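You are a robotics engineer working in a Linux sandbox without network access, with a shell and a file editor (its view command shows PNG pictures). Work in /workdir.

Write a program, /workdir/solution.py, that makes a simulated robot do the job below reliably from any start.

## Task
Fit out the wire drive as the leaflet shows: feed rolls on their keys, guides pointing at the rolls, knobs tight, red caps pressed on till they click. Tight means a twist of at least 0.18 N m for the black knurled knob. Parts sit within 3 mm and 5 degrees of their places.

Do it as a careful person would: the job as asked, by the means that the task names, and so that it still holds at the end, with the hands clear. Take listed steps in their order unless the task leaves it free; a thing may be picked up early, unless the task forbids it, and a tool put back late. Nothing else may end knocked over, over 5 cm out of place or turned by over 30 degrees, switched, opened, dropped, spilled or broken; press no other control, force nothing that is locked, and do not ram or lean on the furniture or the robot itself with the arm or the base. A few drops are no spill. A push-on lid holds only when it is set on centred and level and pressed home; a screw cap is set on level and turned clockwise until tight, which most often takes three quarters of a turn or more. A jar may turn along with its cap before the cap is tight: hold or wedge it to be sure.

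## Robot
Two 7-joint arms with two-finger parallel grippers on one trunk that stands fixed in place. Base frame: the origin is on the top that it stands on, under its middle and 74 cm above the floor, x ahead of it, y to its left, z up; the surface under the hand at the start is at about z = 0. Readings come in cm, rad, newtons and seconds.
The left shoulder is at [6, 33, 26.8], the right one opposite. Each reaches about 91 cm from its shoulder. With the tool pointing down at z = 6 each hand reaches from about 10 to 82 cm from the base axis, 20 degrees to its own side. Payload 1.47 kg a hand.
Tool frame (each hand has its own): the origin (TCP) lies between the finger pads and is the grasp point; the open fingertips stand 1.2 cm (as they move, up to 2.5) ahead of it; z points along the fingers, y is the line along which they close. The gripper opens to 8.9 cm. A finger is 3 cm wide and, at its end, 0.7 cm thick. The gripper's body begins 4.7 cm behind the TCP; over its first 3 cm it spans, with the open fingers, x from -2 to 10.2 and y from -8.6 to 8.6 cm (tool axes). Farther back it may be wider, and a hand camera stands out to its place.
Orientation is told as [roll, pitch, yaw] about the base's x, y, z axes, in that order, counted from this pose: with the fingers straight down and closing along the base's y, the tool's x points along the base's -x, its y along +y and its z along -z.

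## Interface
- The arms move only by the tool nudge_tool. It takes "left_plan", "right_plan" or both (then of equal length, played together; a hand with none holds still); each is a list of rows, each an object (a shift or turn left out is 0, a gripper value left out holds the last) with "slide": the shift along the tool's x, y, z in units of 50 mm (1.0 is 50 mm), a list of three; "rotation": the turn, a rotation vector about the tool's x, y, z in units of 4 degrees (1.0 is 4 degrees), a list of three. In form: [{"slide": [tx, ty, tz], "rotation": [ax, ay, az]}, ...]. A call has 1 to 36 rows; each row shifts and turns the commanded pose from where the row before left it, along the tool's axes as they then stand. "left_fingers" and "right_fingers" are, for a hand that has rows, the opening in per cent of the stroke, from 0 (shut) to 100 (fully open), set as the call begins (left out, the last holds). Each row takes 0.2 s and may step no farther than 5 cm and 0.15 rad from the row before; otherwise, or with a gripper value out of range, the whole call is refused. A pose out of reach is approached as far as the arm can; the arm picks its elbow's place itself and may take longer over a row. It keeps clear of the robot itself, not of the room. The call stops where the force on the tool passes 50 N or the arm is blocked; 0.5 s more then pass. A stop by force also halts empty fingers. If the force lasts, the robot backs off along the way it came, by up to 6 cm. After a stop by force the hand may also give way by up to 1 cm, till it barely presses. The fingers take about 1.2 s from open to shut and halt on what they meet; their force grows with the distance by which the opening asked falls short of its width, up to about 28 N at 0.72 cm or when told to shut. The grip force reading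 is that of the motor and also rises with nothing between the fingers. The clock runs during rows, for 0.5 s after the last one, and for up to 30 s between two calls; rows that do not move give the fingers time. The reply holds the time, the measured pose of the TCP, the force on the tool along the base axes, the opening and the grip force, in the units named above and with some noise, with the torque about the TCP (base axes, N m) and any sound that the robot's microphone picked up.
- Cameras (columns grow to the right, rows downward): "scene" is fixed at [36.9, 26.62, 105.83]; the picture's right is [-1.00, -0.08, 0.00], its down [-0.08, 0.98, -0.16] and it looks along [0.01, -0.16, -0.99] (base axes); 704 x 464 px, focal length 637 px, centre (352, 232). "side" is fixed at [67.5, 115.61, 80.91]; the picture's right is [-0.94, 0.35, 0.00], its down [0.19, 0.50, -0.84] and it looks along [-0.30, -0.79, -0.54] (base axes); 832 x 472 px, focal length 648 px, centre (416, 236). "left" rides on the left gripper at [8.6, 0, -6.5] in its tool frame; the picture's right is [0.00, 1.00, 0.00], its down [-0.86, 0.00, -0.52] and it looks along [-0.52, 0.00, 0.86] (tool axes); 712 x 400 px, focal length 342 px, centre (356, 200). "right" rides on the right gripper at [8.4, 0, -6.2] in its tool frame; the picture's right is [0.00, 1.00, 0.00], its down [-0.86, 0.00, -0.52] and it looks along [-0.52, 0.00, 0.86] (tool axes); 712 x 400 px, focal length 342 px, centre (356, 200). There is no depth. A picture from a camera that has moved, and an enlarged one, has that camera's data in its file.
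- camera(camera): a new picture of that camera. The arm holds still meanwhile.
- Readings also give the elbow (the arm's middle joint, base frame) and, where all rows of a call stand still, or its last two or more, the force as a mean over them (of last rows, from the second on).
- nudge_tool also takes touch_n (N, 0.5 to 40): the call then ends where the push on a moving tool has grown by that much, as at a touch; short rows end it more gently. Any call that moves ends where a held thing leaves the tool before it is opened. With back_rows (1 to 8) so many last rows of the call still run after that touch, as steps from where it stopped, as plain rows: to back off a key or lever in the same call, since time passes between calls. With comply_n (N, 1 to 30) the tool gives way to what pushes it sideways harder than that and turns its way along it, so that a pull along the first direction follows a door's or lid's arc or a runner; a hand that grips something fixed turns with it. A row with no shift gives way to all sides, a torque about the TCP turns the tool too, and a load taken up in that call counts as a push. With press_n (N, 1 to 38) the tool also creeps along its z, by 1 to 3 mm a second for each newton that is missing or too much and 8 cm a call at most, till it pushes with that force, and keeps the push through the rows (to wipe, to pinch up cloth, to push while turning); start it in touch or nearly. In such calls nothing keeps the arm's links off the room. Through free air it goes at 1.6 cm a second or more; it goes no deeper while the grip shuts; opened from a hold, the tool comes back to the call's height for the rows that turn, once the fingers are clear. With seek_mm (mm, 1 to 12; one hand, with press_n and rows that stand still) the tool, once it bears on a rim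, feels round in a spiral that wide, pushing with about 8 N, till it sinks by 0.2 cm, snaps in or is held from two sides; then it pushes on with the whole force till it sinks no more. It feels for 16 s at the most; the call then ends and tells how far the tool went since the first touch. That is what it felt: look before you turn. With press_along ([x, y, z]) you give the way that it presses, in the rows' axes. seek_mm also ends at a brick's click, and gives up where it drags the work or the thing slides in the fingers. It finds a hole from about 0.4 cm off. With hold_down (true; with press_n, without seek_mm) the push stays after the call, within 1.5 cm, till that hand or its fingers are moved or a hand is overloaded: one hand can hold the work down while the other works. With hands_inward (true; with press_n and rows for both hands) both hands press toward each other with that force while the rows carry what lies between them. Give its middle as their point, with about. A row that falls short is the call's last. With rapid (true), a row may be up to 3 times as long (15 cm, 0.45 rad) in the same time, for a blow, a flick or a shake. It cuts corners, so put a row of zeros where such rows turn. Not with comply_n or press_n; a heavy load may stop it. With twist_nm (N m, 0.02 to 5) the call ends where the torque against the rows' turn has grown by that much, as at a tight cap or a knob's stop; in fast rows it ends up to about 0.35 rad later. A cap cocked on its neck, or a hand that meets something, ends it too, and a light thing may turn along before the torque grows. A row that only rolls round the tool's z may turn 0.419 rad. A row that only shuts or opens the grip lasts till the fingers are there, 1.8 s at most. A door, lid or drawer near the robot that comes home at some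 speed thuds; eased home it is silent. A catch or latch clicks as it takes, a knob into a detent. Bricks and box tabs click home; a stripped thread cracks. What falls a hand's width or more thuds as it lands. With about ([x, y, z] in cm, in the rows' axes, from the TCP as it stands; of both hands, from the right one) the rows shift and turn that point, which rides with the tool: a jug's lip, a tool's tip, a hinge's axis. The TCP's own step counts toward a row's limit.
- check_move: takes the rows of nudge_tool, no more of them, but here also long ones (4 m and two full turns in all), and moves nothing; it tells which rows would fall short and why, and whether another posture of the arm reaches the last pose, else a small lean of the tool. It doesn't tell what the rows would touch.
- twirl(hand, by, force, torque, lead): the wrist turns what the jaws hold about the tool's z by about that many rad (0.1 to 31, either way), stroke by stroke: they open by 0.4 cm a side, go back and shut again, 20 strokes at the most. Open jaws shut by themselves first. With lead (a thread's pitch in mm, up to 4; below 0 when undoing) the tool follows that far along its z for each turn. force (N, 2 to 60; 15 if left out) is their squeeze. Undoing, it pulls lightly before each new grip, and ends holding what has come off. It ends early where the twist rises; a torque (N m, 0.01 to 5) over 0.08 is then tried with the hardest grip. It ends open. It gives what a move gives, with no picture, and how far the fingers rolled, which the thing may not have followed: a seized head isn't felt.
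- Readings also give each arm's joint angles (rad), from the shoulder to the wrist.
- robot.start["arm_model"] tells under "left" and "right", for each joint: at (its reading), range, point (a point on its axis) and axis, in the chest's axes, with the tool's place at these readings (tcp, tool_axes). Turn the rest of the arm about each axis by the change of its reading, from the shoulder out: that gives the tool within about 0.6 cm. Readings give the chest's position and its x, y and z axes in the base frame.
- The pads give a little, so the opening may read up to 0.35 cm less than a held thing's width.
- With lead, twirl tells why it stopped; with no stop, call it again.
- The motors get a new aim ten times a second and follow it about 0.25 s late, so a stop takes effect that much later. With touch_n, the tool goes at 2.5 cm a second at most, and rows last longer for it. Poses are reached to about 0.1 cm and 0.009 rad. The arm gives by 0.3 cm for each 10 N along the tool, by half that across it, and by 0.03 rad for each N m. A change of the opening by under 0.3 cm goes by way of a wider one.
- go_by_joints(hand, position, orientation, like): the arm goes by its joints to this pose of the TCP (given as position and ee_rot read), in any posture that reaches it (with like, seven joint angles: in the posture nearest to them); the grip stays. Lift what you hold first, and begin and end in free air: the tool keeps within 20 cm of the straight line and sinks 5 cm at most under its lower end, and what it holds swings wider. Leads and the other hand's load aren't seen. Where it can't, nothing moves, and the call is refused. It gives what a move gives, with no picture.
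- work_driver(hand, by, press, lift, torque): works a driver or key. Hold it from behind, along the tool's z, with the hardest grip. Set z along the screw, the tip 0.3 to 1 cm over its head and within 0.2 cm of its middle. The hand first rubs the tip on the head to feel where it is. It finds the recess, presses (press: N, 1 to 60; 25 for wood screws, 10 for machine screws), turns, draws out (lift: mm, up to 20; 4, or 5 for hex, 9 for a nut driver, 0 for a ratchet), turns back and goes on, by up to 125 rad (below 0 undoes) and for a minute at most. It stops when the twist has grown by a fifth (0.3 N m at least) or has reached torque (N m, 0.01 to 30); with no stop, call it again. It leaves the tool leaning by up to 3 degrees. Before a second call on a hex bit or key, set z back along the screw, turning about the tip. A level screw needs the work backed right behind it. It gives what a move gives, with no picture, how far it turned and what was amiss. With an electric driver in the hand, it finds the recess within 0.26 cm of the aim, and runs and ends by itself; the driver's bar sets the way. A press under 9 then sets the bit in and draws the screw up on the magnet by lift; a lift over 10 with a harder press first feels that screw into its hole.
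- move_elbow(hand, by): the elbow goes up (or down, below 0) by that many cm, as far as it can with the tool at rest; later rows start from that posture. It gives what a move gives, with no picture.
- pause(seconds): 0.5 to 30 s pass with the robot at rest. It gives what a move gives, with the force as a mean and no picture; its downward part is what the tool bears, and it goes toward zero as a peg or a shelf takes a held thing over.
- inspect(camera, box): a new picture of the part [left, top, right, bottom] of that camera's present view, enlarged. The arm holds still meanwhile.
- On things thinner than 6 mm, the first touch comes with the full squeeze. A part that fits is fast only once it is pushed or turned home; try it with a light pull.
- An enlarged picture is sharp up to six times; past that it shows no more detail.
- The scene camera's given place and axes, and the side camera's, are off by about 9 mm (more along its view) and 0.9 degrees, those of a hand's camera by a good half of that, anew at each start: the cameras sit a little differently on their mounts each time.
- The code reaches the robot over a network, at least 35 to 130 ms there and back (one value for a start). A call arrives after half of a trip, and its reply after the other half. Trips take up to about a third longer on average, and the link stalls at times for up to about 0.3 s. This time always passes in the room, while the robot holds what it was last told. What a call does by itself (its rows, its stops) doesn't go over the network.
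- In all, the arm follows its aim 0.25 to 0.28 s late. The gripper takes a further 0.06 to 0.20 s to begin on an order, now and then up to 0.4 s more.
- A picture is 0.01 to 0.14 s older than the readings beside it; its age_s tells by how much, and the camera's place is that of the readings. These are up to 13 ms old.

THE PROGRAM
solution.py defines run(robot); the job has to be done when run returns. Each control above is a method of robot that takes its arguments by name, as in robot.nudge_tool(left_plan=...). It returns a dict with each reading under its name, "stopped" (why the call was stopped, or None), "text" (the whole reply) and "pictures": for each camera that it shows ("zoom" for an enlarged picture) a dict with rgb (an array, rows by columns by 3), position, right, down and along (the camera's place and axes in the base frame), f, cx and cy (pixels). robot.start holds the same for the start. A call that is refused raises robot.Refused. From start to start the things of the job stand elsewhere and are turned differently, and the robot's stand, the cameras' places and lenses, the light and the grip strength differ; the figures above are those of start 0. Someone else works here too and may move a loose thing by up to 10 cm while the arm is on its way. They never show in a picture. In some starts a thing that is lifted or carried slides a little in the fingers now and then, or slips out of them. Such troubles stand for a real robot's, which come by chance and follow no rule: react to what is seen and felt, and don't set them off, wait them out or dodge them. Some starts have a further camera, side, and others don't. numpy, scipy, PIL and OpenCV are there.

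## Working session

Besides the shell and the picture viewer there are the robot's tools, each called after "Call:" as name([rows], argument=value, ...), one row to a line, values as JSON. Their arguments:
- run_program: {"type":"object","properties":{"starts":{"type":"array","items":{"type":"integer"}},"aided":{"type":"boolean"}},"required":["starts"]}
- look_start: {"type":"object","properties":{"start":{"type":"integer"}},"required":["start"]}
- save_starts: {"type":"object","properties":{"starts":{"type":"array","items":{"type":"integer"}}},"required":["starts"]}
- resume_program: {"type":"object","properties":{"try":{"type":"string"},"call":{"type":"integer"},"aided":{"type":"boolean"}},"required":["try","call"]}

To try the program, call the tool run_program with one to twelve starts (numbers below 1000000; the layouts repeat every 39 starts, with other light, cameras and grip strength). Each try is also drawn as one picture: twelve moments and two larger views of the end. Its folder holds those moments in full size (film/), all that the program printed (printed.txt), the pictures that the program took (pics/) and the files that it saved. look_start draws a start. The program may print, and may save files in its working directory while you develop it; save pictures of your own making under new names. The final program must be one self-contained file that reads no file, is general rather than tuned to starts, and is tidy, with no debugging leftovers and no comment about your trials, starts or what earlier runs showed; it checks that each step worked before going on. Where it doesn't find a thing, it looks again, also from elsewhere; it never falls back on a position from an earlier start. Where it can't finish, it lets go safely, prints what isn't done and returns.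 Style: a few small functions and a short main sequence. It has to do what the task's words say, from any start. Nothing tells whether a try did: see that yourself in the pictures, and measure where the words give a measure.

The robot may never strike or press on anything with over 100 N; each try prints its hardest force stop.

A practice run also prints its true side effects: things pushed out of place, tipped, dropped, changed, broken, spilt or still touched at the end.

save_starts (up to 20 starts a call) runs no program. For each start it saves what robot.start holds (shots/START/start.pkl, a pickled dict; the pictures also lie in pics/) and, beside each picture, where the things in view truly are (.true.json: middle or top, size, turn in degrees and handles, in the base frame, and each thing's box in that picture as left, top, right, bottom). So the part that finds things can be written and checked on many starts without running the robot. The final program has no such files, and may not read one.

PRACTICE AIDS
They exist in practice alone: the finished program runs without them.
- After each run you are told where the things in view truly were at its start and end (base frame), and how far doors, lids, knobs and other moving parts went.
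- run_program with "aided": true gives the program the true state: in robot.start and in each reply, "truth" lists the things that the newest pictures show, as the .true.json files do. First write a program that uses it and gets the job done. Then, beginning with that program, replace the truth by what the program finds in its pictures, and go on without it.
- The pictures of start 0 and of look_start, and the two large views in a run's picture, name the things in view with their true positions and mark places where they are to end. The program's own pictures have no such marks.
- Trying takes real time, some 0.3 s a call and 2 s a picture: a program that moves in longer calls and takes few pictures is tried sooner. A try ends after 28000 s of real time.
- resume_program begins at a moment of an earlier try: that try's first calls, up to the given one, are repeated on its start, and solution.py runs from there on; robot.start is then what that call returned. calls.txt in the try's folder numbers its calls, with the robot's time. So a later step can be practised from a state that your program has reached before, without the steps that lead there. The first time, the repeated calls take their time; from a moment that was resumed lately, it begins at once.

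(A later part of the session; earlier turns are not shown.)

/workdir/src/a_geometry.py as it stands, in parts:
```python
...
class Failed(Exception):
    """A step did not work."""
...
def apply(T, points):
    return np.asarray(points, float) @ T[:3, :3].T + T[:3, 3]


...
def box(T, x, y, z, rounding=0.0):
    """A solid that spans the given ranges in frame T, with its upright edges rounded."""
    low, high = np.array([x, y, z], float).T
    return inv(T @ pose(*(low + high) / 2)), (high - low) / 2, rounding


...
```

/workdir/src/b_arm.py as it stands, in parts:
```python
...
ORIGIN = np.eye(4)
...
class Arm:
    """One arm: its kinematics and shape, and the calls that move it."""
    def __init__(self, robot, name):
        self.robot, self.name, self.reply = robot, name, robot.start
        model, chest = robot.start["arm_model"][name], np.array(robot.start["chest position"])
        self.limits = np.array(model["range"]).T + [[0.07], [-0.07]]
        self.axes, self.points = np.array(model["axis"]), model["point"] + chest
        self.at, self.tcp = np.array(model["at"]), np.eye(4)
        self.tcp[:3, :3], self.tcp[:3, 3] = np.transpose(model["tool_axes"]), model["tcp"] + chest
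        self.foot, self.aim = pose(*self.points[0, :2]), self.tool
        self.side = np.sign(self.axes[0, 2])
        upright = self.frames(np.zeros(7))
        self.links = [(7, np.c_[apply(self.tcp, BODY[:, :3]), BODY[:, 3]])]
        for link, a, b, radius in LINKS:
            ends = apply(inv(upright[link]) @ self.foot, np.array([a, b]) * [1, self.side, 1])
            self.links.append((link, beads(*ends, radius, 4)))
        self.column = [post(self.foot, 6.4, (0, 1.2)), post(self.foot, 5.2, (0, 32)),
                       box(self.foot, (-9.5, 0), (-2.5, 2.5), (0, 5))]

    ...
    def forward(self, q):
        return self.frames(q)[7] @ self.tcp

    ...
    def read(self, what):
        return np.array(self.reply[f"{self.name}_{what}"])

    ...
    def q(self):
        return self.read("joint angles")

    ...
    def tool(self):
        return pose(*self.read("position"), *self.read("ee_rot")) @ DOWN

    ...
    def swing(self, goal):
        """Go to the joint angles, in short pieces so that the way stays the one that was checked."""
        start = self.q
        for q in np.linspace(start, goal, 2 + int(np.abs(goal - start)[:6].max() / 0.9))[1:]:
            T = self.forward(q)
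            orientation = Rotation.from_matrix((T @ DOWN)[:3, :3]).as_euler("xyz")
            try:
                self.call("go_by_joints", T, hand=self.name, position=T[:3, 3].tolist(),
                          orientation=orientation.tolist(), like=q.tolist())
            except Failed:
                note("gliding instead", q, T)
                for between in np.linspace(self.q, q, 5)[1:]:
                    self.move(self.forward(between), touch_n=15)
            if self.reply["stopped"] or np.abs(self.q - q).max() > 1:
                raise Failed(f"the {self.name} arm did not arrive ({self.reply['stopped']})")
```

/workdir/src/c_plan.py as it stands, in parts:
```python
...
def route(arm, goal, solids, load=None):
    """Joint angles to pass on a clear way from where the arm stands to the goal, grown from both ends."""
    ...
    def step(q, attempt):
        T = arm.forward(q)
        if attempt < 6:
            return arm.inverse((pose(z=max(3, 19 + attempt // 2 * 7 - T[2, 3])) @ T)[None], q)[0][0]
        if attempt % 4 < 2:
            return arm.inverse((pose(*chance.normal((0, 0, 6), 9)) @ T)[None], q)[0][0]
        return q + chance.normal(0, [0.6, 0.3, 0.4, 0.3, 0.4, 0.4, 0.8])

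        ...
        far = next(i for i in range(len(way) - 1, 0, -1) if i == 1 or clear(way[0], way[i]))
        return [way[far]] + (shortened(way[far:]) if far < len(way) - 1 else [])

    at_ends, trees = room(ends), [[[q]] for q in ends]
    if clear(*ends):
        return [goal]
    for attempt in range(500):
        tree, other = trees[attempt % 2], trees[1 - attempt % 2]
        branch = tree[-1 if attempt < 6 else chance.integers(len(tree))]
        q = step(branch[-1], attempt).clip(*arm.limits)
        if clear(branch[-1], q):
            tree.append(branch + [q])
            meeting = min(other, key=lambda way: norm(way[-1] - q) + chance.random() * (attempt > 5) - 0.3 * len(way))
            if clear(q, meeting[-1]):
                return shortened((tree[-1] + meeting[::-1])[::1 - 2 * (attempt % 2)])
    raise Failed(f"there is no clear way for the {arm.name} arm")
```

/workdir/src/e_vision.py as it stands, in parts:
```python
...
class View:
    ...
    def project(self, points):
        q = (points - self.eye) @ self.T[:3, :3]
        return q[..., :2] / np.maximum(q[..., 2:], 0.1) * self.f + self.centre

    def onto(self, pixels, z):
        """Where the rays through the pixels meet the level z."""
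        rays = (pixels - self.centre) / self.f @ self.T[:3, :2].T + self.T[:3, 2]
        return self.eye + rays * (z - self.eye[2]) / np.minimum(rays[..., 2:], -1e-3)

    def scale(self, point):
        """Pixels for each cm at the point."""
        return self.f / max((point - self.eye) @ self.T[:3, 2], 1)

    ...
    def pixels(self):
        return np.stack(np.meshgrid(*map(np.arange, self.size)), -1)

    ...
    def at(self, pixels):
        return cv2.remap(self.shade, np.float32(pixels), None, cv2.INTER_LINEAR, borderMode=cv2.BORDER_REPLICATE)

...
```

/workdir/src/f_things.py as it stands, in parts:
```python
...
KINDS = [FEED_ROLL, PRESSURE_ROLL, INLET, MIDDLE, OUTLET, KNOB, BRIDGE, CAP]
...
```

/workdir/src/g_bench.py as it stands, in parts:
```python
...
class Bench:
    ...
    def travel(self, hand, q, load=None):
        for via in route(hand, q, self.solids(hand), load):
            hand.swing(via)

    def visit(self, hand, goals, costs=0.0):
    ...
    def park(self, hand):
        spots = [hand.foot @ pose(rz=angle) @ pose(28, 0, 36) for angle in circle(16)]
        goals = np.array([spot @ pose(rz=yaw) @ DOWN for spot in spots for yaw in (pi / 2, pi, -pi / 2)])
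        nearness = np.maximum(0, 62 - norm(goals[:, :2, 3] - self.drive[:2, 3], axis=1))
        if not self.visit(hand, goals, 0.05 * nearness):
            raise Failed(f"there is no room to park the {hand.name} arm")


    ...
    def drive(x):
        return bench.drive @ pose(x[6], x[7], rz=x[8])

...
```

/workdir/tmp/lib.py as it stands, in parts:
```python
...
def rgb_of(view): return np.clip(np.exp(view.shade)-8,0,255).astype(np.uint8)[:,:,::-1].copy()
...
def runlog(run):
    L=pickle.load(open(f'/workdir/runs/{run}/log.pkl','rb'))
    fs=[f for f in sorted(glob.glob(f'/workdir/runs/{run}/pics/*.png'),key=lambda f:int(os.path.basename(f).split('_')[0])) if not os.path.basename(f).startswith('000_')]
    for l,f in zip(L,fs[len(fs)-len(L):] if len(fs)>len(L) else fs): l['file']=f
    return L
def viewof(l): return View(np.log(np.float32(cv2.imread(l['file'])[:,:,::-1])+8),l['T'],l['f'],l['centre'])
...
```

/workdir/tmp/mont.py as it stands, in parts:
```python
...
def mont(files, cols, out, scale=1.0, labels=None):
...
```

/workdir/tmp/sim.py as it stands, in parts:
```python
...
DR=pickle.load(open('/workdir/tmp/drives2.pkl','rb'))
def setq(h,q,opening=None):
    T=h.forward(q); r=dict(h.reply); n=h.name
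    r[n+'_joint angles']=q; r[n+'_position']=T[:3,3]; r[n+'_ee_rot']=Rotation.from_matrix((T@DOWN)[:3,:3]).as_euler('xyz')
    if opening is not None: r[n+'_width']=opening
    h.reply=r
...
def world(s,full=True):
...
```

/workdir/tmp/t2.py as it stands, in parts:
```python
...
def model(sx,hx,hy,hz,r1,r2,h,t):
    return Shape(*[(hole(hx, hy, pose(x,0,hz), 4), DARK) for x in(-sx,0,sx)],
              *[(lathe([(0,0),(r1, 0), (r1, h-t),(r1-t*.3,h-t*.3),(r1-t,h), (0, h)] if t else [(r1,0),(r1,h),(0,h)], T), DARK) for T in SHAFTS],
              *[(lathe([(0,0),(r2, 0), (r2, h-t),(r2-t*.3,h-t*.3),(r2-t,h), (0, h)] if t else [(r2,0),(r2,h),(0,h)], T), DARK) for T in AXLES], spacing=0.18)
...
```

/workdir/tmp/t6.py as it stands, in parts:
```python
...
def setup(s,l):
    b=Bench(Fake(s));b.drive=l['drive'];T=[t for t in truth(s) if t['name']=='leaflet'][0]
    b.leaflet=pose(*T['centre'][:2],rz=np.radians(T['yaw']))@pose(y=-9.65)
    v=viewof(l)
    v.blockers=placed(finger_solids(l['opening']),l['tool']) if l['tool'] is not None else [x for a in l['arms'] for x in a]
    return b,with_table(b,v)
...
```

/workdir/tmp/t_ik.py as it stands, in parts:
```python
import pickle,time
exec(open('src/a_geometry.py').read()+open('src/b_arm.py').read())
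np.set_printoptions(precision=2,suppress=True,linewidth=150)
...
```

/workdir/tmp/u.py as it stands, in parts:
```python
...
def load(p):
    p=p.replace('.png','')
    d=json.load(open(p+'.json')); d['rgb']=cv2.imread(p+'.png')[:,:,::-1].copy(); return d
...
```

```bash
cd /workdir; cat tmp/lib.py tmp/t6.py tmp/sim.py tmp/t7.py tmp/t11.py tmp/mont.py; tail -5 runs/013_start7/calls.txt | cut -c1-400; grep -n -i refus runs/013_start*/calls.txt | cut -c1-420 | head
```

```text
import sys,glob,os,time,json,pickle
sys.path.insert(0,'/workdir/tmp')
import u
from mont import mont
exec(compile(''.join(open(f).read() for f in sorted(glob.glob('/workdir/src/[a-y]_*.py'))),'solution','exec'))
def note(*a): pass
np.set_printoptions(precision=3,suppress=True,linewidth=170)
def rgb_of(view): return np.clip(np.exp(view.shade)-8,0,255).astype(np.uint8)[:,:,::-1].copy()
def draw(view,items,half=None,size=380,blockers=()):
    if half: view=view.patch(apply(items[0][1],items[0][0].spots.mean(0)),half,size/2/half)
    im=rgb_of(view)
    for shape,T in items:
        e,_=shape.seen(T,view.eye,blockers)
        for p in view.project(apply(T,shape.points[e])): cv2.circle(im,tuple(np.round(p*8).astype(int).tolist()),9,(255,0,255),-1,cv2.LINE_AA,3)
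    return im
def six(T): return np.r_[T[:3,3],np.degrees(Rotation.from_matrix(T[:3,:3]).as_euler('xyz'))]
def runlog(run):
    L=pickle.load(open(f'/workdir/runs/{run}/log.pkl','rb'))
    fs=[f for f in sorted(glob.glob(f'/workdir/runs/{run}/pics/*.png'),key=lambda f:int(os.path.basename(f).split('_')[0])) if not os.path.basename(f).startswith('000_')]
    for l,f in zip(L,fs[len(fs)-len(L):] if len(fs)>len(L) else fs): l['file']=f
    return L
def viewof(l): return View(np.log(np.float32(cv2.imread(l['file'])[:,:,::-1])+8),l['T'],l['f'],l['centre'])
class Fake:
    def __init__(s,n): s.start=pickle.load(open(f'/workdir/shots/{n%39}/start.pkl','rb'))
from lib import *
NAMES={'silver feed roll':FEED_ROLL,'black pressure roll':PRESSURE_ROLL,'green inlet guide':INLET,'white double guide':MIDDLE,'brass outlet guide':OUTLET,'black knurled knob':KNOB,'yellow bridge':BRIDGE,'red axle cap':CAP}
def truth(s):
    d={}
    for f in glob.glob(f'/workdir/shots/{s%39}/pics/*.true.json'):
        for t in json.load(open(f))['things']: d[tuple(t['centre'])]=t
    return list(d.values())
def setup(s,l):
    b=Bench(Fake(s));b.drive=l['drive'];T=[t for t in truth(s) if t['name']=='leaflet'][0]
    b.leaflet=pose(*T['centre'][:2],rz=np.radians(T['yaw']))@pose(y=-9.65)
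    v=viewof(l)
    v.blockers=placed(finger_solids(l['opening']),l['tool']) if l['tool'] is not None else [x for a in l['arms'] for x in a]
    return b,with_table(b,v)
if __name__=='__main__':
  ims=[]
  for s in map(int,sys.argv[1:]):
    L=runlog(f'009_start{s}')
    b,v=setup(s,L[7]);f=find_leaflet(v,b.drive)
    for l in L[8:14]:
        b,v=setup(s,l);t=time.time()
        P=list(patches(v,b.fixtures()+[x for h in b.hands for x in h.column],b.drive[:3,3],50))
        im=rgb_of(v);im[v.blocked(b.fixtures()+[x for h in b.hands for x in h.column],.8)]//=2
        for tone,m,sd in P: cv2.circle(im,tuple(v.project(m).astype(int).tolist()),int(6+3*tone),[(0,0,255),(0,255,0),(0,255,255),(0,0,0),(255,0,255)][tone],2)
        ims.append(im)
  mont(ims,3,'tmp/m1.png',.8)
from t6 import *
DR=pickle.load(open('/workdir/tmp/drives2.pkl','rb'))
def setq(h,q,opening=None):
    T=h.forward(q); r=dict(h.reply); n=h.name
    r[n+'_joint angles']=q; r[n+'_position']=T[:3,3]; r[n+'_ee_rot']=Rotation.from_matrix((T@DOWN)[:3,:3]).as_euler('xyz')
    if opening is not None: r[n+'_width']=opening
    h.reply=r
Arm.swing=lambda s,q:(setq(s,q),SW.append(1))
Arm.nudge=lambda s,*a,**k:None
SW=[]
def part_of(t,side=1):
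    k=NAMES[t['name']]; rest=k.rests[0] if t['tilt']<10 else k.rests[side]
    c={INLET:(.4,0,1.8),OUTLET:(1,0,1.8)}.get(k,inv(k.solids[0][0])[:3,3])
    T=pose(rz=np.radians(t['yaw']))@rest
    return Part(k,pose(*(np.array(t['centre'])-apply(T,c)))@T)
def world(s,full=True):
    b=Bench(Fake(s)); b.drive=DR[s][0]; b.scene_pose=b.scene_pose@pose(*DR[s][1])
    b.hands.sort(key=lambda h:apart(h.foot,b.drive))
    if full:
        T=[t for t in truth(s) if t['name']=='leaflet']
        b.leaflet=pose(*T[0]['centre'][:2],rz=np.radians(T[0]['yaw']))@pose(y=-9.65) if T else b.drive@pose(0,19,-PLATE)
        b.loose=[part_of(t,DR[s][2].get(t['name'],1)) for t in truth(s) if t['name']!='leaflet']
        for h in b.hands: h.drive=b.drive
    return b
if __name__=='__main__':
  for s in DR:
    b=world(s,False); t=time.time(); SW.clear()
    try: b.park(b.hands[1]); r=b.hands[1].tool[:3,3].round()
    except Failed as f: r=f
    print(s,r,len(SW),round(time.time()-t,1),len(world(s).loose),end=' | ')
from t6 import *
from multiprocessing import Pool
def work(s):
    L=runlog(f'009_start{s}');TT=[t for t in truth(s) if t['name']!='leaflet'];rows=[];seen=[]
    for l in L[8:]:
        b,v=setup(s,l);t0=time.time()
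        S=b.fixtures()+[x for h in b.hands for x in h.column]
        P=list(patches(v,S,b.drive[:3,3],45))
        jobs=[]
        for tone,m,sd in P:
            for k in KINDS:
                if k.tone!=tone: continue
                for ri,rest in enumerate(k.rests):
                    mid=Part(k,rest).middle;c=v.onto(v.project(m),mid[2])
                    jobs.append((k,ri,[pose(*c[:2],rz=a)@pose(*-mid[:2])@rest for a in k.turns(rest,.2)],1.5))
        for x in(-4,0,4):
            T=b.drive@RACK@pose(x,0,.25)
            if v.shows(T[:3,3]):
                for k in(INLET,MIDDLE,OUTLET): jobs.append((k,9,[T@pose(rz=a) for a in(pi/2,-pi/2)],.3))
        for k,ri,poses,d in jobs:
            p,f,sc,tone=examine(v,k,poses,d,S)
            if f.count==0: continue
            t=min(TT,key=lambda t:norm(p.middle[:2]-t['centre'][:2])+(0 if NAMES[t['name']] is k else 3))
            cen=apply(p.pose,{INLET:(.4,0,1.8),OUTLET:(1,0,1.8)}.get(k,inv(k.solids[0][0])[:3,3]))
            e=norm(cen-t['centre']);ok=NAMES[t['name']] is k and e<1.0 and abs(cen[2]-t['centre'][2])<.15 and (abs(p.pose[2,2])>.9)==(t['tilt']<10)
            rows.append(dict(s=s,k=l['k'],cam=l['cam'],kind=k.name,rest=ri,ok=ok,e=e,d=cen-t['centre'],near=NAMES[t['name']] is k and e<2.5,score=sc,support=f.support,tone=tone,count=f.count,pose=p.pose,cm=v.scale(p.middle),t=tuple(t['centre']),dyaw=np.degrees(wrap(yaw_of(p.pose)-np.radians(t['yaw'])))))
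        for t in TT:
            c=np.array(t['centre'],float);pts=c+grid((-1.5,1.5),(-1.5,1.5),[0.7])
            if v.shows(pts).all() and not hidden(S+v.blockers,v.eye,pts).any(): seen.append((s,l['k'],t['name'],tuple(t['centre'])))
        print(s,l['k'],len(P),len(jobs),round(time.time()-t0),end=' | ',flush=True)
    return rows,seen
if __name__=='__main__':
    with Pool(2) as p: out=p.map(work,[0,5,9,13,14,15,22,29,30,33],1)
    pickle.dump(out,open('tmp/stats.pkl','wb'))
from sim import *
from multiprocessing import Pool
def work(s):
    b=world(s); b.park(b.hands[1]); t0=time.time(); out=[]; rng=np.random.default_rng(s)
    for kind,seat in JOB:
        goal=b.drive@seat@pose(rz=rng.uniform(0,6.3)*(kind is FEED_ROLL))
        parts=[p for p in b.loose if p.kind is kind]
        if not parts: out.append('?'); b.fitted.append(Part(kind,goal)); continue
        p=parts[0]; txt=''
        for n in range(4):
            tr=None
            for h in b.hands:
                if h is not b.hands[0]: b.park(b.hands[0])
                for goals in [[goal],*detours(b,h,p)]:
                    tr=tr or plan_transfer(b,h,p,goals)
                if tr: break
            if not tr: txt+=f"[{kind.name} NONE {apply(inv(b.drive),p.middle).round(1)}]"; break
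            tilt=[np.degrees(np.arccos(np.clip(-(T@tr.grasp)[2,2],-1,1))) for T in (p.pose,tr.goal)]
            txt+=('O' if h is b.hands[1] else '')+(f"{tilt[0]:.0f}" if abs(tilt[0]-tilt[1])<1 else f"{tilt[0]:.0f}/{tilt[1]:.0f}")
            try:
                setq(h,h.q,tr.width+PLAY); b.travel(h,tr.pick); b.loose.remove(p); b.travel(h,tr.place,np.c_[apply(inv(tr.grasp),kind.shape.spots[::4]),np.full(50,.1)])
                if h is b.hands[1]: b.park(h)
            except Failed as f: txt+=f'[{kind.name} {f}]'; break
            if on_drive(tr.goal): break
            p=Part(kind,tr.goal); b.loose.append(p); txt+=f'({kind.name})>'
        out.append(txt)
        if p in b.loose: b.loose.remove(p)
        b.fitted.append(Part(kind,goal))
    print(s,round(time.time()-t0),' '.join(out),flush=True)
if __name__=='__main__':
    with Pool(2) as p: p.map(work,list(map(int,sys.argv[1:])) or list(DR),1)
import sys, cv2, numpy as np
def mont(files, cols, out, scale=1.0, labels=None):
    ims=[cv2.imread(f) if isinstance(f,str) else f for f in files]
    ims=[cv2.resize(i,None,fx=scale,fy=scale,interpolation=cv2.INTER_AREA if scale<1 else cv2.INTER_CUBIC) for i in ims]
    h=max(i.shape[0] for i in ims); w=max(i.shape[1] for i in ims)
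    rows=(len(ims)+cols-1)//cols
    M=np.zeros((rows*h,cols*w,3),np.uint8)
    for k,i in enumerate(ims):
        r,c=divmod(k,cols); M[r*h:r*h+i.shape[0],c*w:c*w+i.shape[1]]=i
        lab=labels[k] if labels else (files[k] if isinstance(files[k],str) else str(k))
        cv2.putText(M,str(lab)[-34:],(c*w+4,r*h+14),cv2.FONT_HERSHEY_SIMPLEX,0.45,(0,255,255),1)
    cv2.imwrite(out,M)
if __name__=='__main__':
    mont(sys.argv[4:],int(sys.argv[2]),sys.argv[1],float(sys.argv[3]))
214 327.5 s go_by_joints
215 331.5 s nudge_tool
216 335.2 s nudge_tool
217 338.7 s nudge_tool
218 342.0 s nudge_tool
```

```bash
cd /workdir; export OMP_NUM_THREADS=1; cat > tmp/t12.py <<'E'
from sim import *
for s in DR:
    b=world(s,False)
    if s==0: print(b.hands[0].limits)
    print(s,*[(h.name[0],h.q.round(1),h.tool[:3,3].round()) for h in b.hands],b.drive[:2,3].round())
E
python3 tmp/t12.py | sed 's/array//g'
```

```text
[[-2.984 -1.955 -2.984  0.018 -2.984 -1.588 -2.984]
 [ 2.984  1.989  2.984  3.089  2.984  3.037  2.984]]
0 ('l', ([-1. , -0.5,  0.6,  2.1,  0.3,  1.5,  2.6]), ([40., 41., 34.])) ('r', ([ 0.5,  0.1,  0.2,  1.6, -0. ,  1.4, -2.5]), ([46., -1., 33.])) [33. 17.]
1 ('r', ([-1.1, -0.4,  0.4,  1.9,  0.2,  1.6,  2.4]), ([ 37., -52.,  40.])) ('l', ([ 0.8,  0.3,  0.1,  1.4, -0. ,  1.4, -2.3]), ([46., -8., 30.])) [ 33. -17.]
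2 ('r', ([-1.1, -0.4,  0.5,  2.1,  0.2,  1.4,  2.5]), ([ 39., -51.,  34.])) ('l', ([ 0.9, -0.1,  0. ,  1.7,  0. ,  1.6, -2.2]), ([32., -3., 40.])) [ 33. -24.]
3 ('r', ([ 1. , -0.7, -0.4,  2.2, -0.3,  1.6, -2.4]), ([ 32., -22.,  37.])) ('l', ([ 0.7, -0.2,  0. ,  2. ,  0. ,  1.3, -2.5]), ([39.,  6., 31.])) [ 33. -17.]
4 ('l', ([-0.8, -0.3,  0.4,  2.1,  0.1,  1.3,  2.6]), ([43., 49., 31.])) ('r', ([ 0.8,  0.1,  0.1,  1.5, -0. ,  1.5, -2.2]), ([38.,  8., 35.])) [33. 24.]
5 ('r', ([-1. , -0.7,  0.5,  2.2,  0.3,  1.6,  2.6]), ([ 36., -39.,  36.])) ('l', ([ 0.7,  0.2,  0.1,  1.5, -0. ,  1.5, -2.4]), ([46., -3., 34.])) [ 26. -10.]
6 ('l', ([-1.1, -0.4,  0.6,  1.9,  0.2,  1.6,  2.6]), ([41., 48., 39.])) ('r', ([ 0.8,  0.1,  0.1,  1.7, -0. ,  1.4, -2.3]), ([39.,  4., 32.])) [33. 17.]
7 ('r', ([-1.1, -0.5,  0.5,  2.2,  0.2,  1.4,  2.5]), ([ 38., -49.,  30.])) ('l', ([ 0.4,  0.1,  0.3,  1.5, -0. ,  1.5, -2.4]), ([46.,  2., 36.])) [ 32. -20.]
8 ('r', ([-1.1, -0.5,  0.5,  2.2,  0.2,  1.4,  2.5]), ([ 38., -48.,  32.])) ('l', ([ 0.5,  0.2,  0.2,  1.6, -0. ,  1.4, -2.4]), ([46., -2., 31.])) [ 32. -20.]
9 ('r', ([ 1.1, -0.8, -0.6,  2.3, -0.4,  1.6, -2.5]), ([ 36., -29.,  32.])) ('l', ([ 0.5,  0.1,  0.2,  1.5, -0. ,  1.5, -2.4]), ([46.,  0., 35.])) [ 26. -10.]
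10 ('r', ([-1. , -0.6,  0.5,  2.2,  0.3,  1.4,  2.5]), ([ 37., -45.,  32.])) ('l', ([ 0.9, -0.1,  0.1,  1.7,  0. ,  1.5, -2.2]), ([32., -4., 37.])) [ 33. -24.]
11 ('l', ([-1. , -0.6,  0.5,  2.1,  0.3,  1.6,  2.6]), ([36., 41., 37.])) ('r', ([ 0.5,  0.1,  0.2,  1.4, -0. ,  1.6, -2.5]), ([46., -2., 38.])) [33. 17.]
12 ('r', ([-1. , -0.4,  0.3,  2.2,  0.1,  1.4,  2.4]), ([ 35., -53.,  32.])) ('l', ([ 0.8,  0.2,  0.1,  1.4, -0. ,  1.6, -2.2]), ([38., -7., 39.])) [ 32. -25.]
13 ('r', ([-1.5, -0.3, -0. ,  2.1, -0. ,  1.3,  1.6]), ([  7., -73.,  31.])) ('l', ([ 0.8,  0.1,  0.1,  1.7, -0. ,  1.4, -2.3]), ([39., -5., 31.])) [ 26. -25.]
14 ('r', ([-1.1, -0.5,  0.7,  2.1,  0.3,  1.4,  2.6]), ([ 44., -42.,  32.])) ('l', ([ 0.5,  0.1,  0.2,  1.5, -0. ,  1.5, -2.4]), ([46.,  1., 35.])) [ 26. -10.]
15 ('r', ([-1. , -0.6,  0.5,  2.2,  0.3,  1.5,  2.6]), ([ 38., -42.,  35.])) ('l', ([ 0.5,  0.2,  0.2,  1.6, -0. ,  1.3, -2.4]), ([46., -2., 30.])) [ 31. -20.]
16 ('r', ([-0.9, -0.8,  0.4,  2.2,  0.3,  1.7,  2.5]), ([ 30., -39.,  39.])) ('l', ([ 0.7,  0.1,  0.2,  1.7, -0. ,  1.3, -2.2]), ([39., -6., 29.])) [ 33. -24.]
17 ('r', ([-1.3, -0.4,  0.8,  2. ,  0.3,  1.4,  2.6]), ([ 44., -46.,  34.])) ('l', ([ 0.5,  0.2,  0.3,  1.4, -0. ,  1.5, -2.4]), ([46., -1., 36.])) [ 33. -24.]
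18 ('l', ([-0.7, -0.7,  0.2,  2.1,  0.1,  1.7,  2.6]), ([32., 43., 39.])) ('r', ([ 0.8,  0.1,  0.1,  1.5, -0. ,  1.5, -2.2]), ([38.,  7., 34.])) [33. 24.]
19 ('r', ([-1. , -0.4,  0.4,  2. ,  0.2,  1.4,  2.5]), ([ 38., -52.,  35.])) ('l', ([ 0.7,  0. ,  0.1,  1.6, -0. ,  1.5, -2.3]), ([39., -2., 38.])) [ 33. -24.]
20 ('r', ([-1.2, -0.4,  0.7,  2.1,  0.3,  1.4,  2.5]), ([ 42., -48.,  31.])) ('l', ([ 0.7, -0.1,  0.2,  1.8,  0. ,  1.5, -2.2]), ([32., -3., 37.])) [ 33. -17.]
21 ('r', ([-1.3, -0.3,  0. ,  2.1,  0. ,  1.3,  1.9]), ([ 19., -71.,  30.])) ('l', ([ 0.5,  0.2,  0.2,  1.5, -0. ,  1.5, -2.4]), ([46., -1., 34.])) [ 31. -25.]
22 ('r', ([-1.1, -0.4,  0.6,  1.9,  0.2,  1.6,  2.6]), ([ 42., -45.,  38.])) ('l', ([ 0.6,  0.2,  0.1,  1.6, -0. ,  1.4, -2.4]), ([46., -2., 31.])) [ 27. -20.]
23 ('r', ([-1. , -0.5,  0.3,  2.2,  0.1,  1.4,  2.4]), ([ 34., -52.,  32.])) ('l', ([ 0.7,  0. ,  0.1,  1.6,  0. ,  1.5, -2.3]), ([39., -1., 37.])) [ 33. -24.]
24 ('r', ([-1. , -0.5,  0.4,  2. ,  0.2,  1.6,  2.5]), ([ 36., -47.,  39.])) ('l', ([ 0.9, -0.1,  0. ,  1.7,  0. ,  1.5, -2.2]), ([32., -3., 38.])) [ 33. -24.]
25 ('r', ([-1.1, -0.5,  0.5,  2. ,  0.2,  1.6,  2.5]), ([ 38., -45.,  39.])) ('l', ([ 0.9, -0.1,  0. ,  1.7,  0. ,  1.5, -2.2]), ([32., -5., 38.])) [ 26. -20.]
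26 ('l', ([-1. , -0.6,  0.3,  2.1,  0.2,  1.6,  2.5]), ([34., 48., 36.])) ('r', ([ 0.7,  0.1,  0.1,  1.5, -0. ,  1.6, -2.3]), ([39.,  3., 39.])) [33. 24.]
27 ('r', ([-1. , -0.6,  0.3,  2.1,  0.2,  1.6,  2.4]), ([ 34., -49.,  38.])) ('l', ([ 0.7,  0. ,  0.1,  1.5, -0. ,  1.6, -2.3]), ([39., -2., 39.])) [ 33. -17.]
28 ('r', ([-1.4, -0.3, -0.1,  2.1, -0. ,  1.3,  1.6]), ([  7., -73.,  31.])) ('l', ([ 0.8,  0.1,  0.1,  1.5, -0. ,  1.6, -2.3]), ([39., -3., 39.])) [ 32. -25.]
29 ('r', ([-1. , -0.7,  0.5,  2.1,  0.3,  1.7,  2.6]), ([ 36., -40.,  39.])) ('l', ([ 0.6,  0.2,  0.1,  1.4, -0. ,  1.5, -2.4]), ([46., -3., 35.])) [ 32. -25.]
30 ('l', ([-1. , -0.6,  0.6,  2.3,  0.4,  1.4,  2.6]), ([39., 39., 29.])) ('r', ([ 0.2,  0.3,  0.5,  1.4, -0.2,  1.4, -2.4]), ([52., -2., 31.])) [33. 17.]
31 ('r', ([ 1.1, -0.9, -0.6,  2.2, -0.4,  1.7, -2.6]), ([ 34., -31.,  37.])) ('l', ([ 0.8,  0.1,  0.1,  1.7, -0. ,  1.4, -2.3]), ([39., -4., 34.])) [ 26. -10.]
32 ('l', ([-1. , -0.3,  0.5,  2. ,  0.1,  1.4,  2.7]), ([45., 47., 34.])) ('r', ([ 0.9, -0.1,  0.1,  1.6,  0. ,  1.6, -2.2]), ([32.,  4., 39.])) [33. 24.]
33 ('r', ([-1. , -0.3,  0.4,  2.1,  0.1,  1.3,  2.5]), ([ 39., -54.,  30.])) ('l', ([ 1.1, -0.1, -0.1,  1.7, -0. ,  1.6, -2.2]), ([32., -2., 40.])) [ 32. -25.]
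34 ('r', ([-0.9, -0.7,  0.5,  2.3,  0.3,  1.5,  2.6]), ([ 35., -40.,  32.])) ('l', ([ 0.8, -0.1,  0.2,  1.7,  0. ,  1.6, -2.2]), ([32., -4., 39.])) [ 31. -20.]
36 ('r', ([-1.2, -0.3,  0.7,  1.9,  0.2,  1.5,  2.6]), ([ 44., -46.,  36.])) ('l', ([ 0.7,  0. ,  0.1,  1.6, -0. ,  1.5, -2.3]), ([39., -1., 38.])) [ 31. -25.]
37 ('r', ([ 1.2, -0.9, -0.6,  2.3, -0.5,  1.7, -2.5]), ([ 34., -31.,  34.])) ('l', ([ 0.6,  0.2,  0.2,  1.6, -0. ,  1.4, -2.4]), ([46., -3., 31.])) [ 31. -20.]
38 ('r', ([-1.4, -0.3, -0.1,  1.9, -0. ,  1.5,  1.6]), ([  7., -73.,  37.])) ('l', ([ 0.5,  0.2,  0.2,  1.5, -0. ,  1.5, -2.4]), ([46., -1., 35.])) [ 31. -25.]
```

```bash
cd /workdir; export OMP_NUM_THREADS=1; cat > tmp/t12.py <<'E'
from sim import *
import lib
for s in DR:
    b=world(s,False); o=b.hands[1]; W=[]
    Arm.swing=lambda s,q:(setq(s,q),W.append((q.round(1),s.tool[:3,3].round())))
    t=time.time(); b.park(o)
    if len(W)>1: print(s,round(time.time()-t,1),*W)
E
python3 tmp/t12.py | sed 's/array//g'
```

```text
0 3.1 (([ 0.1, -0.1,  0.6,  0. , -0.2,  2.6, -2.9]), ([ 17., -25.,  75.])) (([-1.8, -0.8,  0.5,  1.1, -0.1,  2.3, -2.6]), ([ 19., -40.,  66.])) (([-2. , -0.6,  0. ,  1.7,  0. ,  2. , -1.5]), ([ -2., -55.,  51.])) (([-2. , -0.7, -0. ,  2.2,  0. ,  1.6, -1.6]), ([ -5., -59.,  36.]))
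1 8.7 (([ 0.3, -0.8,  0.3,  1. , -0.5,  2.3, -1.9]), ([ 9., 34., 72.])) (([-1.8, -0.8, -1. ,  1.9, -0.2,  1.7, -1.9]), ([-27.,  39.,  38.])) (([-2. , -0.7,  0. ,  2.2, -0. ,  1.6, -1.6]), ([-5., 59., 36.]))
2 2.9 (([ 1.3, -0.1,  0.5,  0.2,  0.5,  2.5, -2.6]), ([-9., 19., 74.])) (([-0. , -0.6, -1.6,  0. ,  0. ,  3. ,  1.5]), ([-16.,  40.,  60.])) (([-2.4, -0.7, -0. ,  2.2,  0. ,  1.6, -1.6]), ([-14.,  53.,  36.]))
3 1.8 (([ 0.6, -0.8,  0.1,  1.6,  0.2,  2.4, -2.3]), ([ 7., 23., 56.])) (([-1.9, -0.9, -0.4,  2.3, -0.4,  2.3, -1.7]), ([-8., 31., 37.])) (([-2. , -0.7, -0. ,  2.2,  0. ,  1.6, -1.6]), ([-5., 59., 36.]))
4 2.1 (([ 0.6,  0.3,  0.6,  0.4, -0. ,  2.5, -1.8]), ([27., -3., 61.])) (([-1.9, -1.2,  0.1,  1.6, -0.1,  2.8, -1.4]), ([ 10., -22.,  53.])) (([-2.4, -0.7,  0. ,  2.2,  0. ,  1.6, -1.6]), ([-14., -53.,  36.]))
5 2.5 (([ 0.6,  0.3,  0.2,  0.3, -0. ,  2.6, -2.4]), ([31., 13., 62.])) (([ 2.6, -0.6,  0.4,  1.2,  0.4,  2.4, -1.4]), ([-9., 47., 59.])) (([ 2.7, -0.7,  0.3,  2.2,  0.2,  1.6, -1.8]), ([-22.,  33.,  36.]))
6 3.3 (([ 1. , -1.1, -0.2,  2.2, -0.2,  2.5, -2.1]), ([ 11., -37.,  40.])) (([-3. , -0.9, -0.4,  2.2, -0.5,  2.5, -2.1]), ([  5., -18.,  41.])) (([-2. , -0.7,  0. ,  2.2, -0. ,  1.6, -1.6]), ([ -5., -59.,  36.]))
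9 4.8 (([ 0.4,  0.5,  0.4,  0.5, -0.2,  2.1, -2.5]), ([50.,  6., 50.])) (([ 0.5, -0.7,  1.9,  0.7,  0.1,  2.6, -2.7]), ([-31.,  28.,  48.])) (([ 2.7, -0.7,  0.3,  2.2,  0.2,  1.6, -1.8]), ([-22.,  33.,  36.]))
10 5.3 (([ 0.8, -0.1,  0.2,  0.3,  0.1,  3. , -2. ]), ([ 9., 25., 67.])) (([-0. , -0.6, -1.6,  0. ,  0. ,  3. ,  1.5]), ([-16.,  40.,  60.])) (([-2.4, -0.7,  0. ,  2.2, -0. ,  1.6, -1.6]), ([-14.,  53.,  36.]))
11 3.0 (([ 0.4,  0. ,  0.2,  0.3, -0.6,  2.9, -1.9]), ([ 22., -32.,  66.])) (([-2. , -0.9, -0.3,  1.8, -0.3,  2.2, -1.9]), ([ -9., -34.,  51.])) (([-2. , -0.7,  0. ,  2.2, -0. ,  1.6, -1.6]), ([ -5., -59.,  36.]))
14 3.9 (([ 0.3,  0. ,  1.2,  0.2, -0.2,  2.4, -1.9]), ([16., 10., 72.])) (([ 2. , -0.5,  0.5,  1.2,  0.2,  2.4, -1.4]), ([-16.,  32.,  59.])) (([ 2.7, -0.7,  0.3,  2.2,  0.2,  1.6, -1.8]), ([-22.,  33.,  36.]))
16 4.7 (([ 0.7, -0.1,  0.2,  0.6,  0.8,  2.3, -1.6]), ([ 1.,  6., 74.])) (([ 0. , -0.4, -0.5,  0.4,  1.4,  2.1, -1. ]), ([ 4., 19., 90.])) (([-3. , -0.9, -0.3,  1.9,  0.7,  1.5,  1.2]), ([-17.,  42.,  67.])) (([-2.4, -0.7, -0. ,  2.2, -0. ,  1.6, -1.6]), ([-14.,  53.,  36.]))
17 9.9 (([ 0.2, -0.1,  0.6,  1.2,  0.6,  0.3, -0.7]), ([41., -8., 89.])) (([-0.4, -1.2, -0.5,  1.4,  0.6,  1.7, -2.6]), ([-2., 41., 78.])) (([-2.7, -1. ,  0.1,  2.5, -0. ,  1.7, -1.9]), ([-9., 41., 31.])) (([-2.4, -0.7, -0. ,  2.2,  0. ,  1.6, -1.6]), ([-14.,  53.,  36.]))
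18 5.9 (([ 1.3,  0.3,  0.7,  0. , -0.5,  2.6, -0.9]), ([12., -6., 67.])) (([-1.9, -1.2,  0.1,  1.6, -0.1,  2.8, -1.4]), ([ 10., -22.,  53.])) (([-2.4, -0.7, -0. ,  2.2,  0. ,  1.6, -1.6]), ([-14., -53.,  36.]))
19 8.4 (([-0.5, -1.5, -0.2,  1.1,  0.8,  1. , -1.4]), ([-36.,  13.,  86.])) (([-1.4, -0.7, -0.4,  1.2, -0.1,  2.1, -1.4]), ([-10.,  47.,  65.])) (([-2.4, -0.7,  0. ,  2.2,  0. ,  1.6, -1.6]), ([-14.,  53.,  36.]))
20 4.8 (([-0.5, -0.3,  1.2,  0.6,  0.4,  2.9, -2.7]), ([ 6., 15., 63.])) (([-1.9,  0.3, -0.7,  0. ,  0.3,  2.9, -2. ]), ([-5., 51., 64.])) (([-2. , -0.7,  0. ,  2.2, -0. ,  1.6, -1.6]), ([-5., 59., 36.]))
23 5.2 (([ 0.1, -0.6,  0.5,  0.1,  0. ,  2.2, -1. ]), ([-7., 23., 83.])) (([-0.3, -0.5, -1.8,  0.3,  0.1,  2.1,  1.3]), ([-30.,  55.,  68.])) (([-2.4, -0.7, -0. ,  2.2,  0. ,  1.6, -1.6]), ([-14.,  53.,  36.]))
24 3.2 (([ 0.3, -0.7,  0.5,  0.1,  0. ,  2.3, -0.8]), ([-12.,  27.,  80.])) (([-0. , -0.6, -1.6,  0. ,  0. ,  3. ,  1.5]), ([-16.,  40.,  60.])) (([-2.4, -0.7,  0. ,  2.2,  0. ,  1.6, -1.6]), ([-14.,  53.,  36.]))
26 2.7 (([ 0.4, -0.7,  0.2,  0.7, -0.4,  1.6, -1.7]), ([ 11., -35.,  93.])) (([-2.1, -0.3,  0.3,  0.4, -0.4,  2. , -1.4]), ([ -4., -47.,  86.])) (([-2.9, -0.2,  0.3,  0.3, -0. ,  1.9, -1.4]), ([-12., -47.,  86.])) (([-2.4, -0.7,  0. ,  2.2, -0. ,  1.6, -1.6]), ([-14., -53.,  36.]))
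27 2.8 (([-0.1, -0.1, -0. ,  0.3,  0.8,  2.8, -2.5]), ([17., 23., 69.])) (([-2. , -0.9, -0.4,  2. , -0.3,  2. , -2. ]), ([-15.,  36.,  45.])) (([-2. , -0.7, -0. ,  2.2, -0. ,  1.6, -1.6]), ([-5., 59., 36.]))
30 2.9 (([ 0.7,  0. ,  0.6,  0. , -0.1,  2.8, -1.6]), ([ 12., -19.,  69.])) (([-2. , -0.9, -0.3,  1.8, -0.3,  2.2, -1.9]), ([ -9., -34.,  51.])) (([-2. , -0.7, -0. ,  2.2,  0. ,  1.6, -1.6]), ([ -5., -59.,  36.]))
31 2.0 (([ 0.8, -0.2,  0.1,  1.1,  0. ,  2.2, -2.3]), ([28.,  9., 58.])) (([ 2.4, -0.3,  0.1,  0.7, -0.2,  2.7, -2.2]), ([-2., 26., 66.])) (([ 2.7, -0.7,  0.3,  2.2,  0.2,  1.6, -1.8]), ([-22.,  33.,  36.]))
32 6.0 (([ 0.8,  0.2,  0.4,  0.8,  0.4,  2.8, -2. ]), ([14., -7., 55.])) (([-1.9, -1.2,  0.1,  1.6, -0.1,  2.8, -1.4]), ([ 10., -22.,  53.])) (([-2.4, -0.7, -0. ,  2.2,  0. ,  1.6, -1.6]), ([-14., -53.,  36.]))
```

```bash
cd /workdir; export OMP_NUM_THREADS=1; cat > tmp/t12.py <<'E'
from t6 import *
L=runlog('009_start14')
for l in L[6:]:
    v=viewof(l); c=v.onto(v.size/2,0); print(l['k'],l['cam'],l['tag'],round(l['f']),apply(inv(l['drive']),c).round(),apply(inv(l['drive']),v.eye).round(),round(v.scale(c),1))
out=pickle.load(open('tmp/stats.pkl','rb'))
rows=[r for a,b in out for r in a]
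for k in KINDS:
    R=[r for r in rows if r['kind']==k.name]
    for name,sel in (('ok',[r for r in R if r['ok']]),('near',[r for r in R if r['near'] and not r['ok']]),('false',[r for r in R if not r['near']])):
        if sel: print(k.name,name,len(sel),'sup',np.percentile([r['support'] for r in sel],[5,50,95]).round(2),'tone',np.percentile([r['tone'] for r in sel],[5,50,95]).round(2),'sum',np.percentile([r['tone']+r['support'] for r in sel],[2,10,50,90,100]).round(2))
mont([rgb_of(viewof(l)) for l in L[7:16]],3,'tmp/m1.png',.62)
E
python3 tmp/t12.py
```

```text
6 scene run 486 [-3.  9. -8.] [-7.  7. 97.] 4.6
7 right run 342 [ 2. 31. -8.] [-8. -3. 31.] 6.5
8 right run 342 [22. 10. -8.] [21. 10. 24.] 10.7
9 right run 342 [ 22. -12.  -8.] [ 21. -12.  24.] 10.7
10 right run 342 [ -0. -17.  -8.] [ -1. -17.  24.] 10.7
11 right run 342 [-22. -12.  -8.] [-22. -13.  24.] 10.7
12 right run 342 [-22.  10.  -8.] [-23.   9.  24.] 10.7
13 right run 342 [ 0. 14. -8.] [-1. 14. 24.] 10.7
14 scene run 1018 [20. -0. -8.] [-7.  7. 97.] 9.7
15 scene run 1002 [-20.  -0.  -8.] [-7.  7. 97.] 9.7
feed roll ok 158 sup [0.55 0.76 0.94] tone [0.67 0.81 0.93] sum [1.1  1.36 1.57 1.74 1.89]
feed roll near 80 sup [0.36 0.48 0.71] tone [0.51 0.84 0.92] sum [0.83 1.2  1.32 1.54 1.8 ]
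feed roll false 501 sup [0.14 0.42 0.71] tone [0.27 0.91 0.99] sum [0.71 0.88 1.27 1.47 1.73]
pressure roll ok 160 sup [0.59 0.88 0.98] tone [0.7  0.97 0.99] sum [1.25 1.57 1.83 1.92 1.97]
pressure roll near 80 sup [0.31 0.43 0.66] tone [0.45 0.71 0.8 ] sum [0.84 0.95 1.14 1.26 1.43]
pressure roll false 750 sup [0.27 0.46 0.74] tone [0.12 0.61 0.96] sum [0.51 0.62 1.04 1.47 1.94]
green guide ok 82 sup [0.45 0.68 0.9 ] tone [0.65 0.83 0.93] sum [1.18 1.28 1.49 1.75 1.83]
green guide near 105 sup [0.32 0.47 0.67] tone [0.49 0.72 0.96] sum [0.91 0.96 1.15 1.44 1.82]
green guide false 2 sup [0.38 0.46 0.54] tone [0.65 0.78 0.91] sum [1.02 1.05 1.24 1.43 1.48]
white guide ok 51 sup [0.38 0.67 0.95] tone [0.55 0.77 0.98] sum [0.94 1.06 1.41 1.85 1.95]
white guide near 44 sup [0.32 0.42 0.56] tone [0.52 0.63 0.91] sum [0.84 0.91 1.06 1.37 1.47]
white guide false 1052 sup [0.16 0.38 0.57] tone [0.52 0.89 0.99] sum [0.7  0.95 1.24 1.41 1.79]
brass guide ok 50 sup [0.44 0.61 0.9 ] tone [0.7  0.85 0.95] sum [1.22 1.31 1.49 1.71 1.79]
brass guide near 55 sup [0.3  0.42 0.59] tone [0.53 0.66 0.94] sum [0.92 0.93 1.08 1.42 1.52]
brass guide false 508 sup [0.25 0.37 0.58] tone [0.43 0.71 0.98] sum [0.74 0.81 1.08 1.38 1.77]
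knob ok 150 sup [0.39 0.67 0.9 ] tone [0.69 0.91 0.98] sum [1.12 1.26 1.57 1.78 1.87]
knob near 77 sup [0.31 0.46 0.66] tone [0.71 0.89 0.97] sum [1.11 1.18 1.34 1.51 1.75]
knob false 1065 sup [0.27 0.44 0.67] tone [0.27 0.71 0.99] sum [0.61 0.73 1.13 1.53 1.93]
bridge ok 39 sup [0.38 0.54 0.95] tone [0.89 0.96 0.99] sum [1.28 1.32 1.5  1.89 1.93]
bridge near 48 sup [0.27 0.48 0.75] tone [0.89 0.97 0.99] sum [1.15 1.23 1.45 1.69 1.77]
bridge false 59 sup [0.15 0.31 0.45] tone [0.38 0.72 0.9 ] sum [0.6  0.8  1.02 1.2  1.38]
cap ok 154 sup [0.58 0.84 0.97] tone [0.62 0.79 0.91] sum [1.25 1.36 1.62 1.77 1.89]
cap near 76 sup [0.42 0.63 0.84] tone [0.82 0.91 0.97] sum [1.22 1.33 1.54 1.68 1.86]
```

View /workdir/tmp/m1.png

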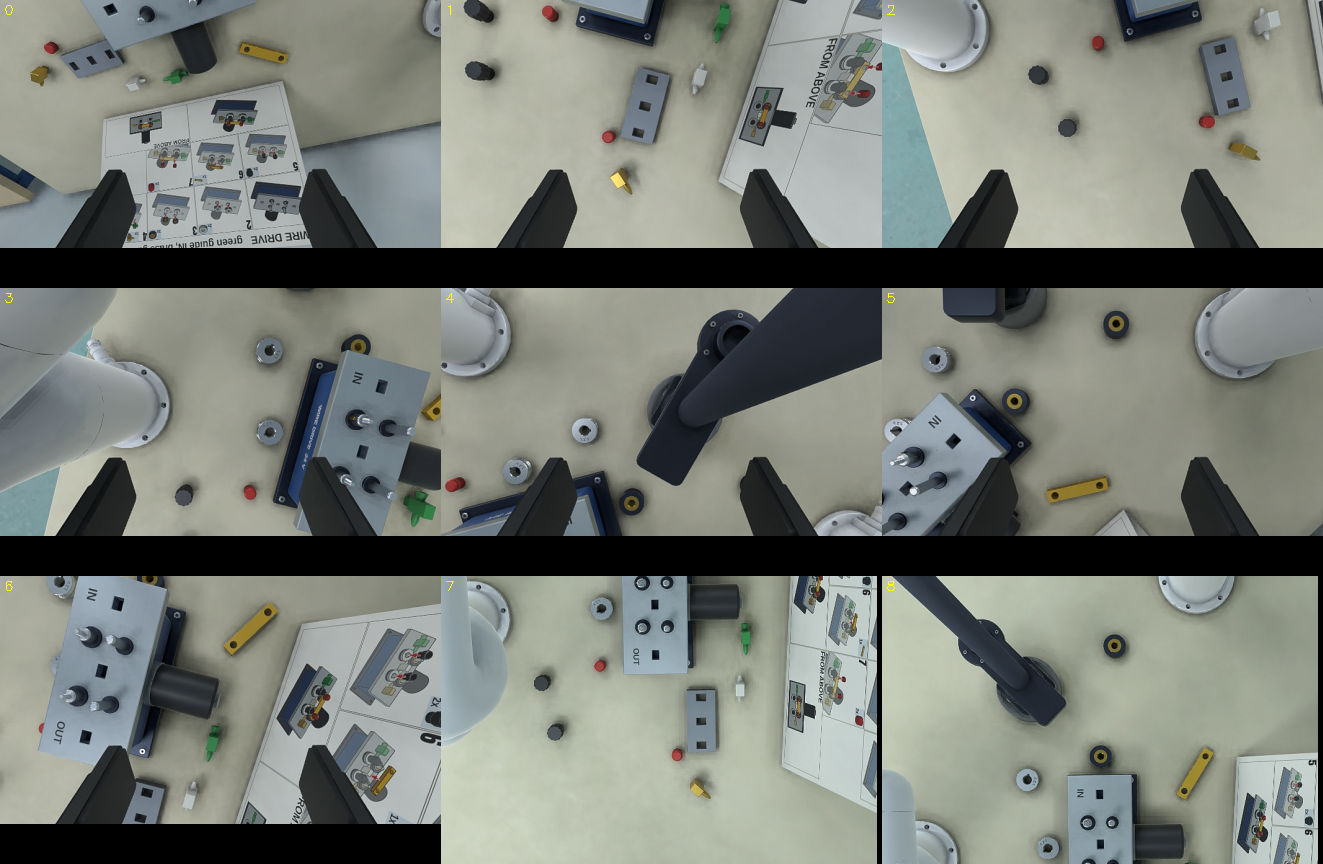

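```bash
cd /workdir; export OMP_NUM_THREADS=1; cat > tmp/t12.py <<'E'
from t6 import *
for run,s in (('013_start0',0),('013_start7',7)):
  L=runlog(run); prev=None
  for l in L[8:]:
    if l['tool'] is None: continue
    if l['point'] is None:
        b,v=setup(s,l); prev=v; print(l['k'],v.table,end=' ')
    elif prev is not None:
        z=viewof(l); px=z.pixels()[::8,::8]; w=prev.at(prev.project(z.onto(px,0))); print((z.shade[::8,::8]-w).mean((0,1))); prev=None
E
python3 tmp/t12.py
```

```text
9 [4.97  5.001 4.91 ] [0.086 0.086 0.087]
14 [5.148 5.18  5.1  ] [-0.114 -0.114 -0.115]
19 [4.931 4.962 4.866] [-0.045 -0.043 -0.041]
24 [4.876 4.907 4.806] [-0.041 -0.04  -0.037]
30 [5.057 5.081 4.985] [0.07 0.07 0.07]
36 [4.937 4.959 4.866] [0.084 0.084 0.084]
41 [5.117 5.139 5.043] [0.031 0.029 0.026]
47 [5.006 5.031 4.932] [0.034 0.033 0.034]
52 [5.041 5.066 4.969] [0.095 0.098 0.1  ]
57 [5.047 5.072 4.983] [-0.066 -0.065 -0.065]
62 [5.006 5.032 4.935] [-0.029 -0.03  -0.031]
68 [5.102 5.125 5.036] [0.052 0.05  0.051]
9 [4.859 4.892 4.816] [0.092 0.093 0.094]
14 [4.941 4.977 4.901] [0.06  0.058 0.059]
20 [4.937 4.97  4.896] [0.192 0.192 0.196]
26 [4.978 5.011 4.943] [0.065 0.066 0.07 ]
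32 [5.045 5.079 5.009] [-0.034 -0.033 -0.036]
38 [4.988 5.022 4.957] [0.172 0.17  0.169]
44 [4.998 5.033 4.967] [0.204 0.204 0.203]
49 [4.897 4.934 4.863] [0.092 0.09  0.092]
54 [4.947 4.983 4.909] [0.084 0.083 0.086]
```

```bash
cd /workdir; export OMP_NUM_THREADS=1; python3 - <<'E'
import re
def sub(f,a,b):
    s=open(f).read(); assert s.count(a)==1,(f,a,s.count(a)); open(f,'w').write(s.replace(a,b))
sub('src/b_arm.py','''        self.limits = np.array(model["range"]).T + [[0.07], [-0.07]]
''','''        self.limits = np.array(model["range"]).T + [[0.07], [-0.07]]
        self.limits[0, 3], self.limits[1, 5] = 0.4, 2.6  # neither the elbow nor the wrist is stretched right out
''')
sub('src/b_arm.py','''        """Go to the joint angles, in short pieces so that the way stays the one that was checked."""''',
'''        """Go to the joint angles, in short pieces that keep to the checked way; False if the posture strays."""''')
sub('src/b_arm.py','''            if self.reply["stopped"] or np.abs(self.q - q).max() > 1:
                raise Failed(f"the {self.name} arm did not arrive ({self.reply['stopped']})")
''','''            if self.reply["stopped"]:
                raise Failed(f"the {self.name} arm did not arrive ({self.reply['stopped']})")
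            if np.abs(self.q - q).max() > 0.6:
                return False
        return True
''')
sub('src/c_plan.py','''        if attempt % 4 < 2:
''','''        if attempt < 8:
            return np.array([q[0], -0.85, 0, 1.8, 0, 2.15, q[6]])
        if attempt % 4 < 2:
''')
sub('src/c_plan.py','tree[-1 if attempt < 6 else','tree[-1 if attempt < 8 else')
sub('src/c_plan.py','(attempt > 5)','(attempt > 7)')
sub('src/g_bench.py','''        for via in route(hand, q, self.solids(hand), load):
            hand.swing(via)
''','''        """Take the arm to the joint angles, above any part that may lie unseen on the table."""
        solids = self.solids(hand) + [box(ORIGIN, (-200, 200), (-200, 200), (0, 3.8))] * (hand.forward(q)[2, 3] > 7)
        for _ in range(4):
            if all(hand.swing(via) for via in route(hand, q, solids, load)):
                return
        raise Failed(f"the {hand.name} arm does not take the posture that is needed")
''')
E
sed -i 's/Arm.swing=lambda s,q:(setq(s,q),SW.append(1))/Arm.swing=lambda s,q:(setq(s,q),SW.append(1),True)[2]/' tmp/sim.py
cat > tmp/t12.py <<'E'
from sim import *
for s in DR:
    b=world(s,False); o=b.hands[1]; W=[]
    Arm.swing=lambda s,q:(setq(s,q),W.append(s.tool[:3,3].round()))
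    t=time.time(); b.park(o)
    if len(W)>1: print(s,round(time.time()-t,1),*W)
E
python3 tmp/t12.py | sed 's/array//g'
```

```text
Traceback (most recent call last):
  File "/workdir/tmp/t12.py", line 5, in <module>
    t=time.time(); b.park(o)
                   ~~~~~~^^^
  File "solution", line 807, in park
  File "solution", line 795, in visit
  File "solution", line 782, in travel
TypeError: can't multiply sequence by non-int of type 'numpy.bool'
```

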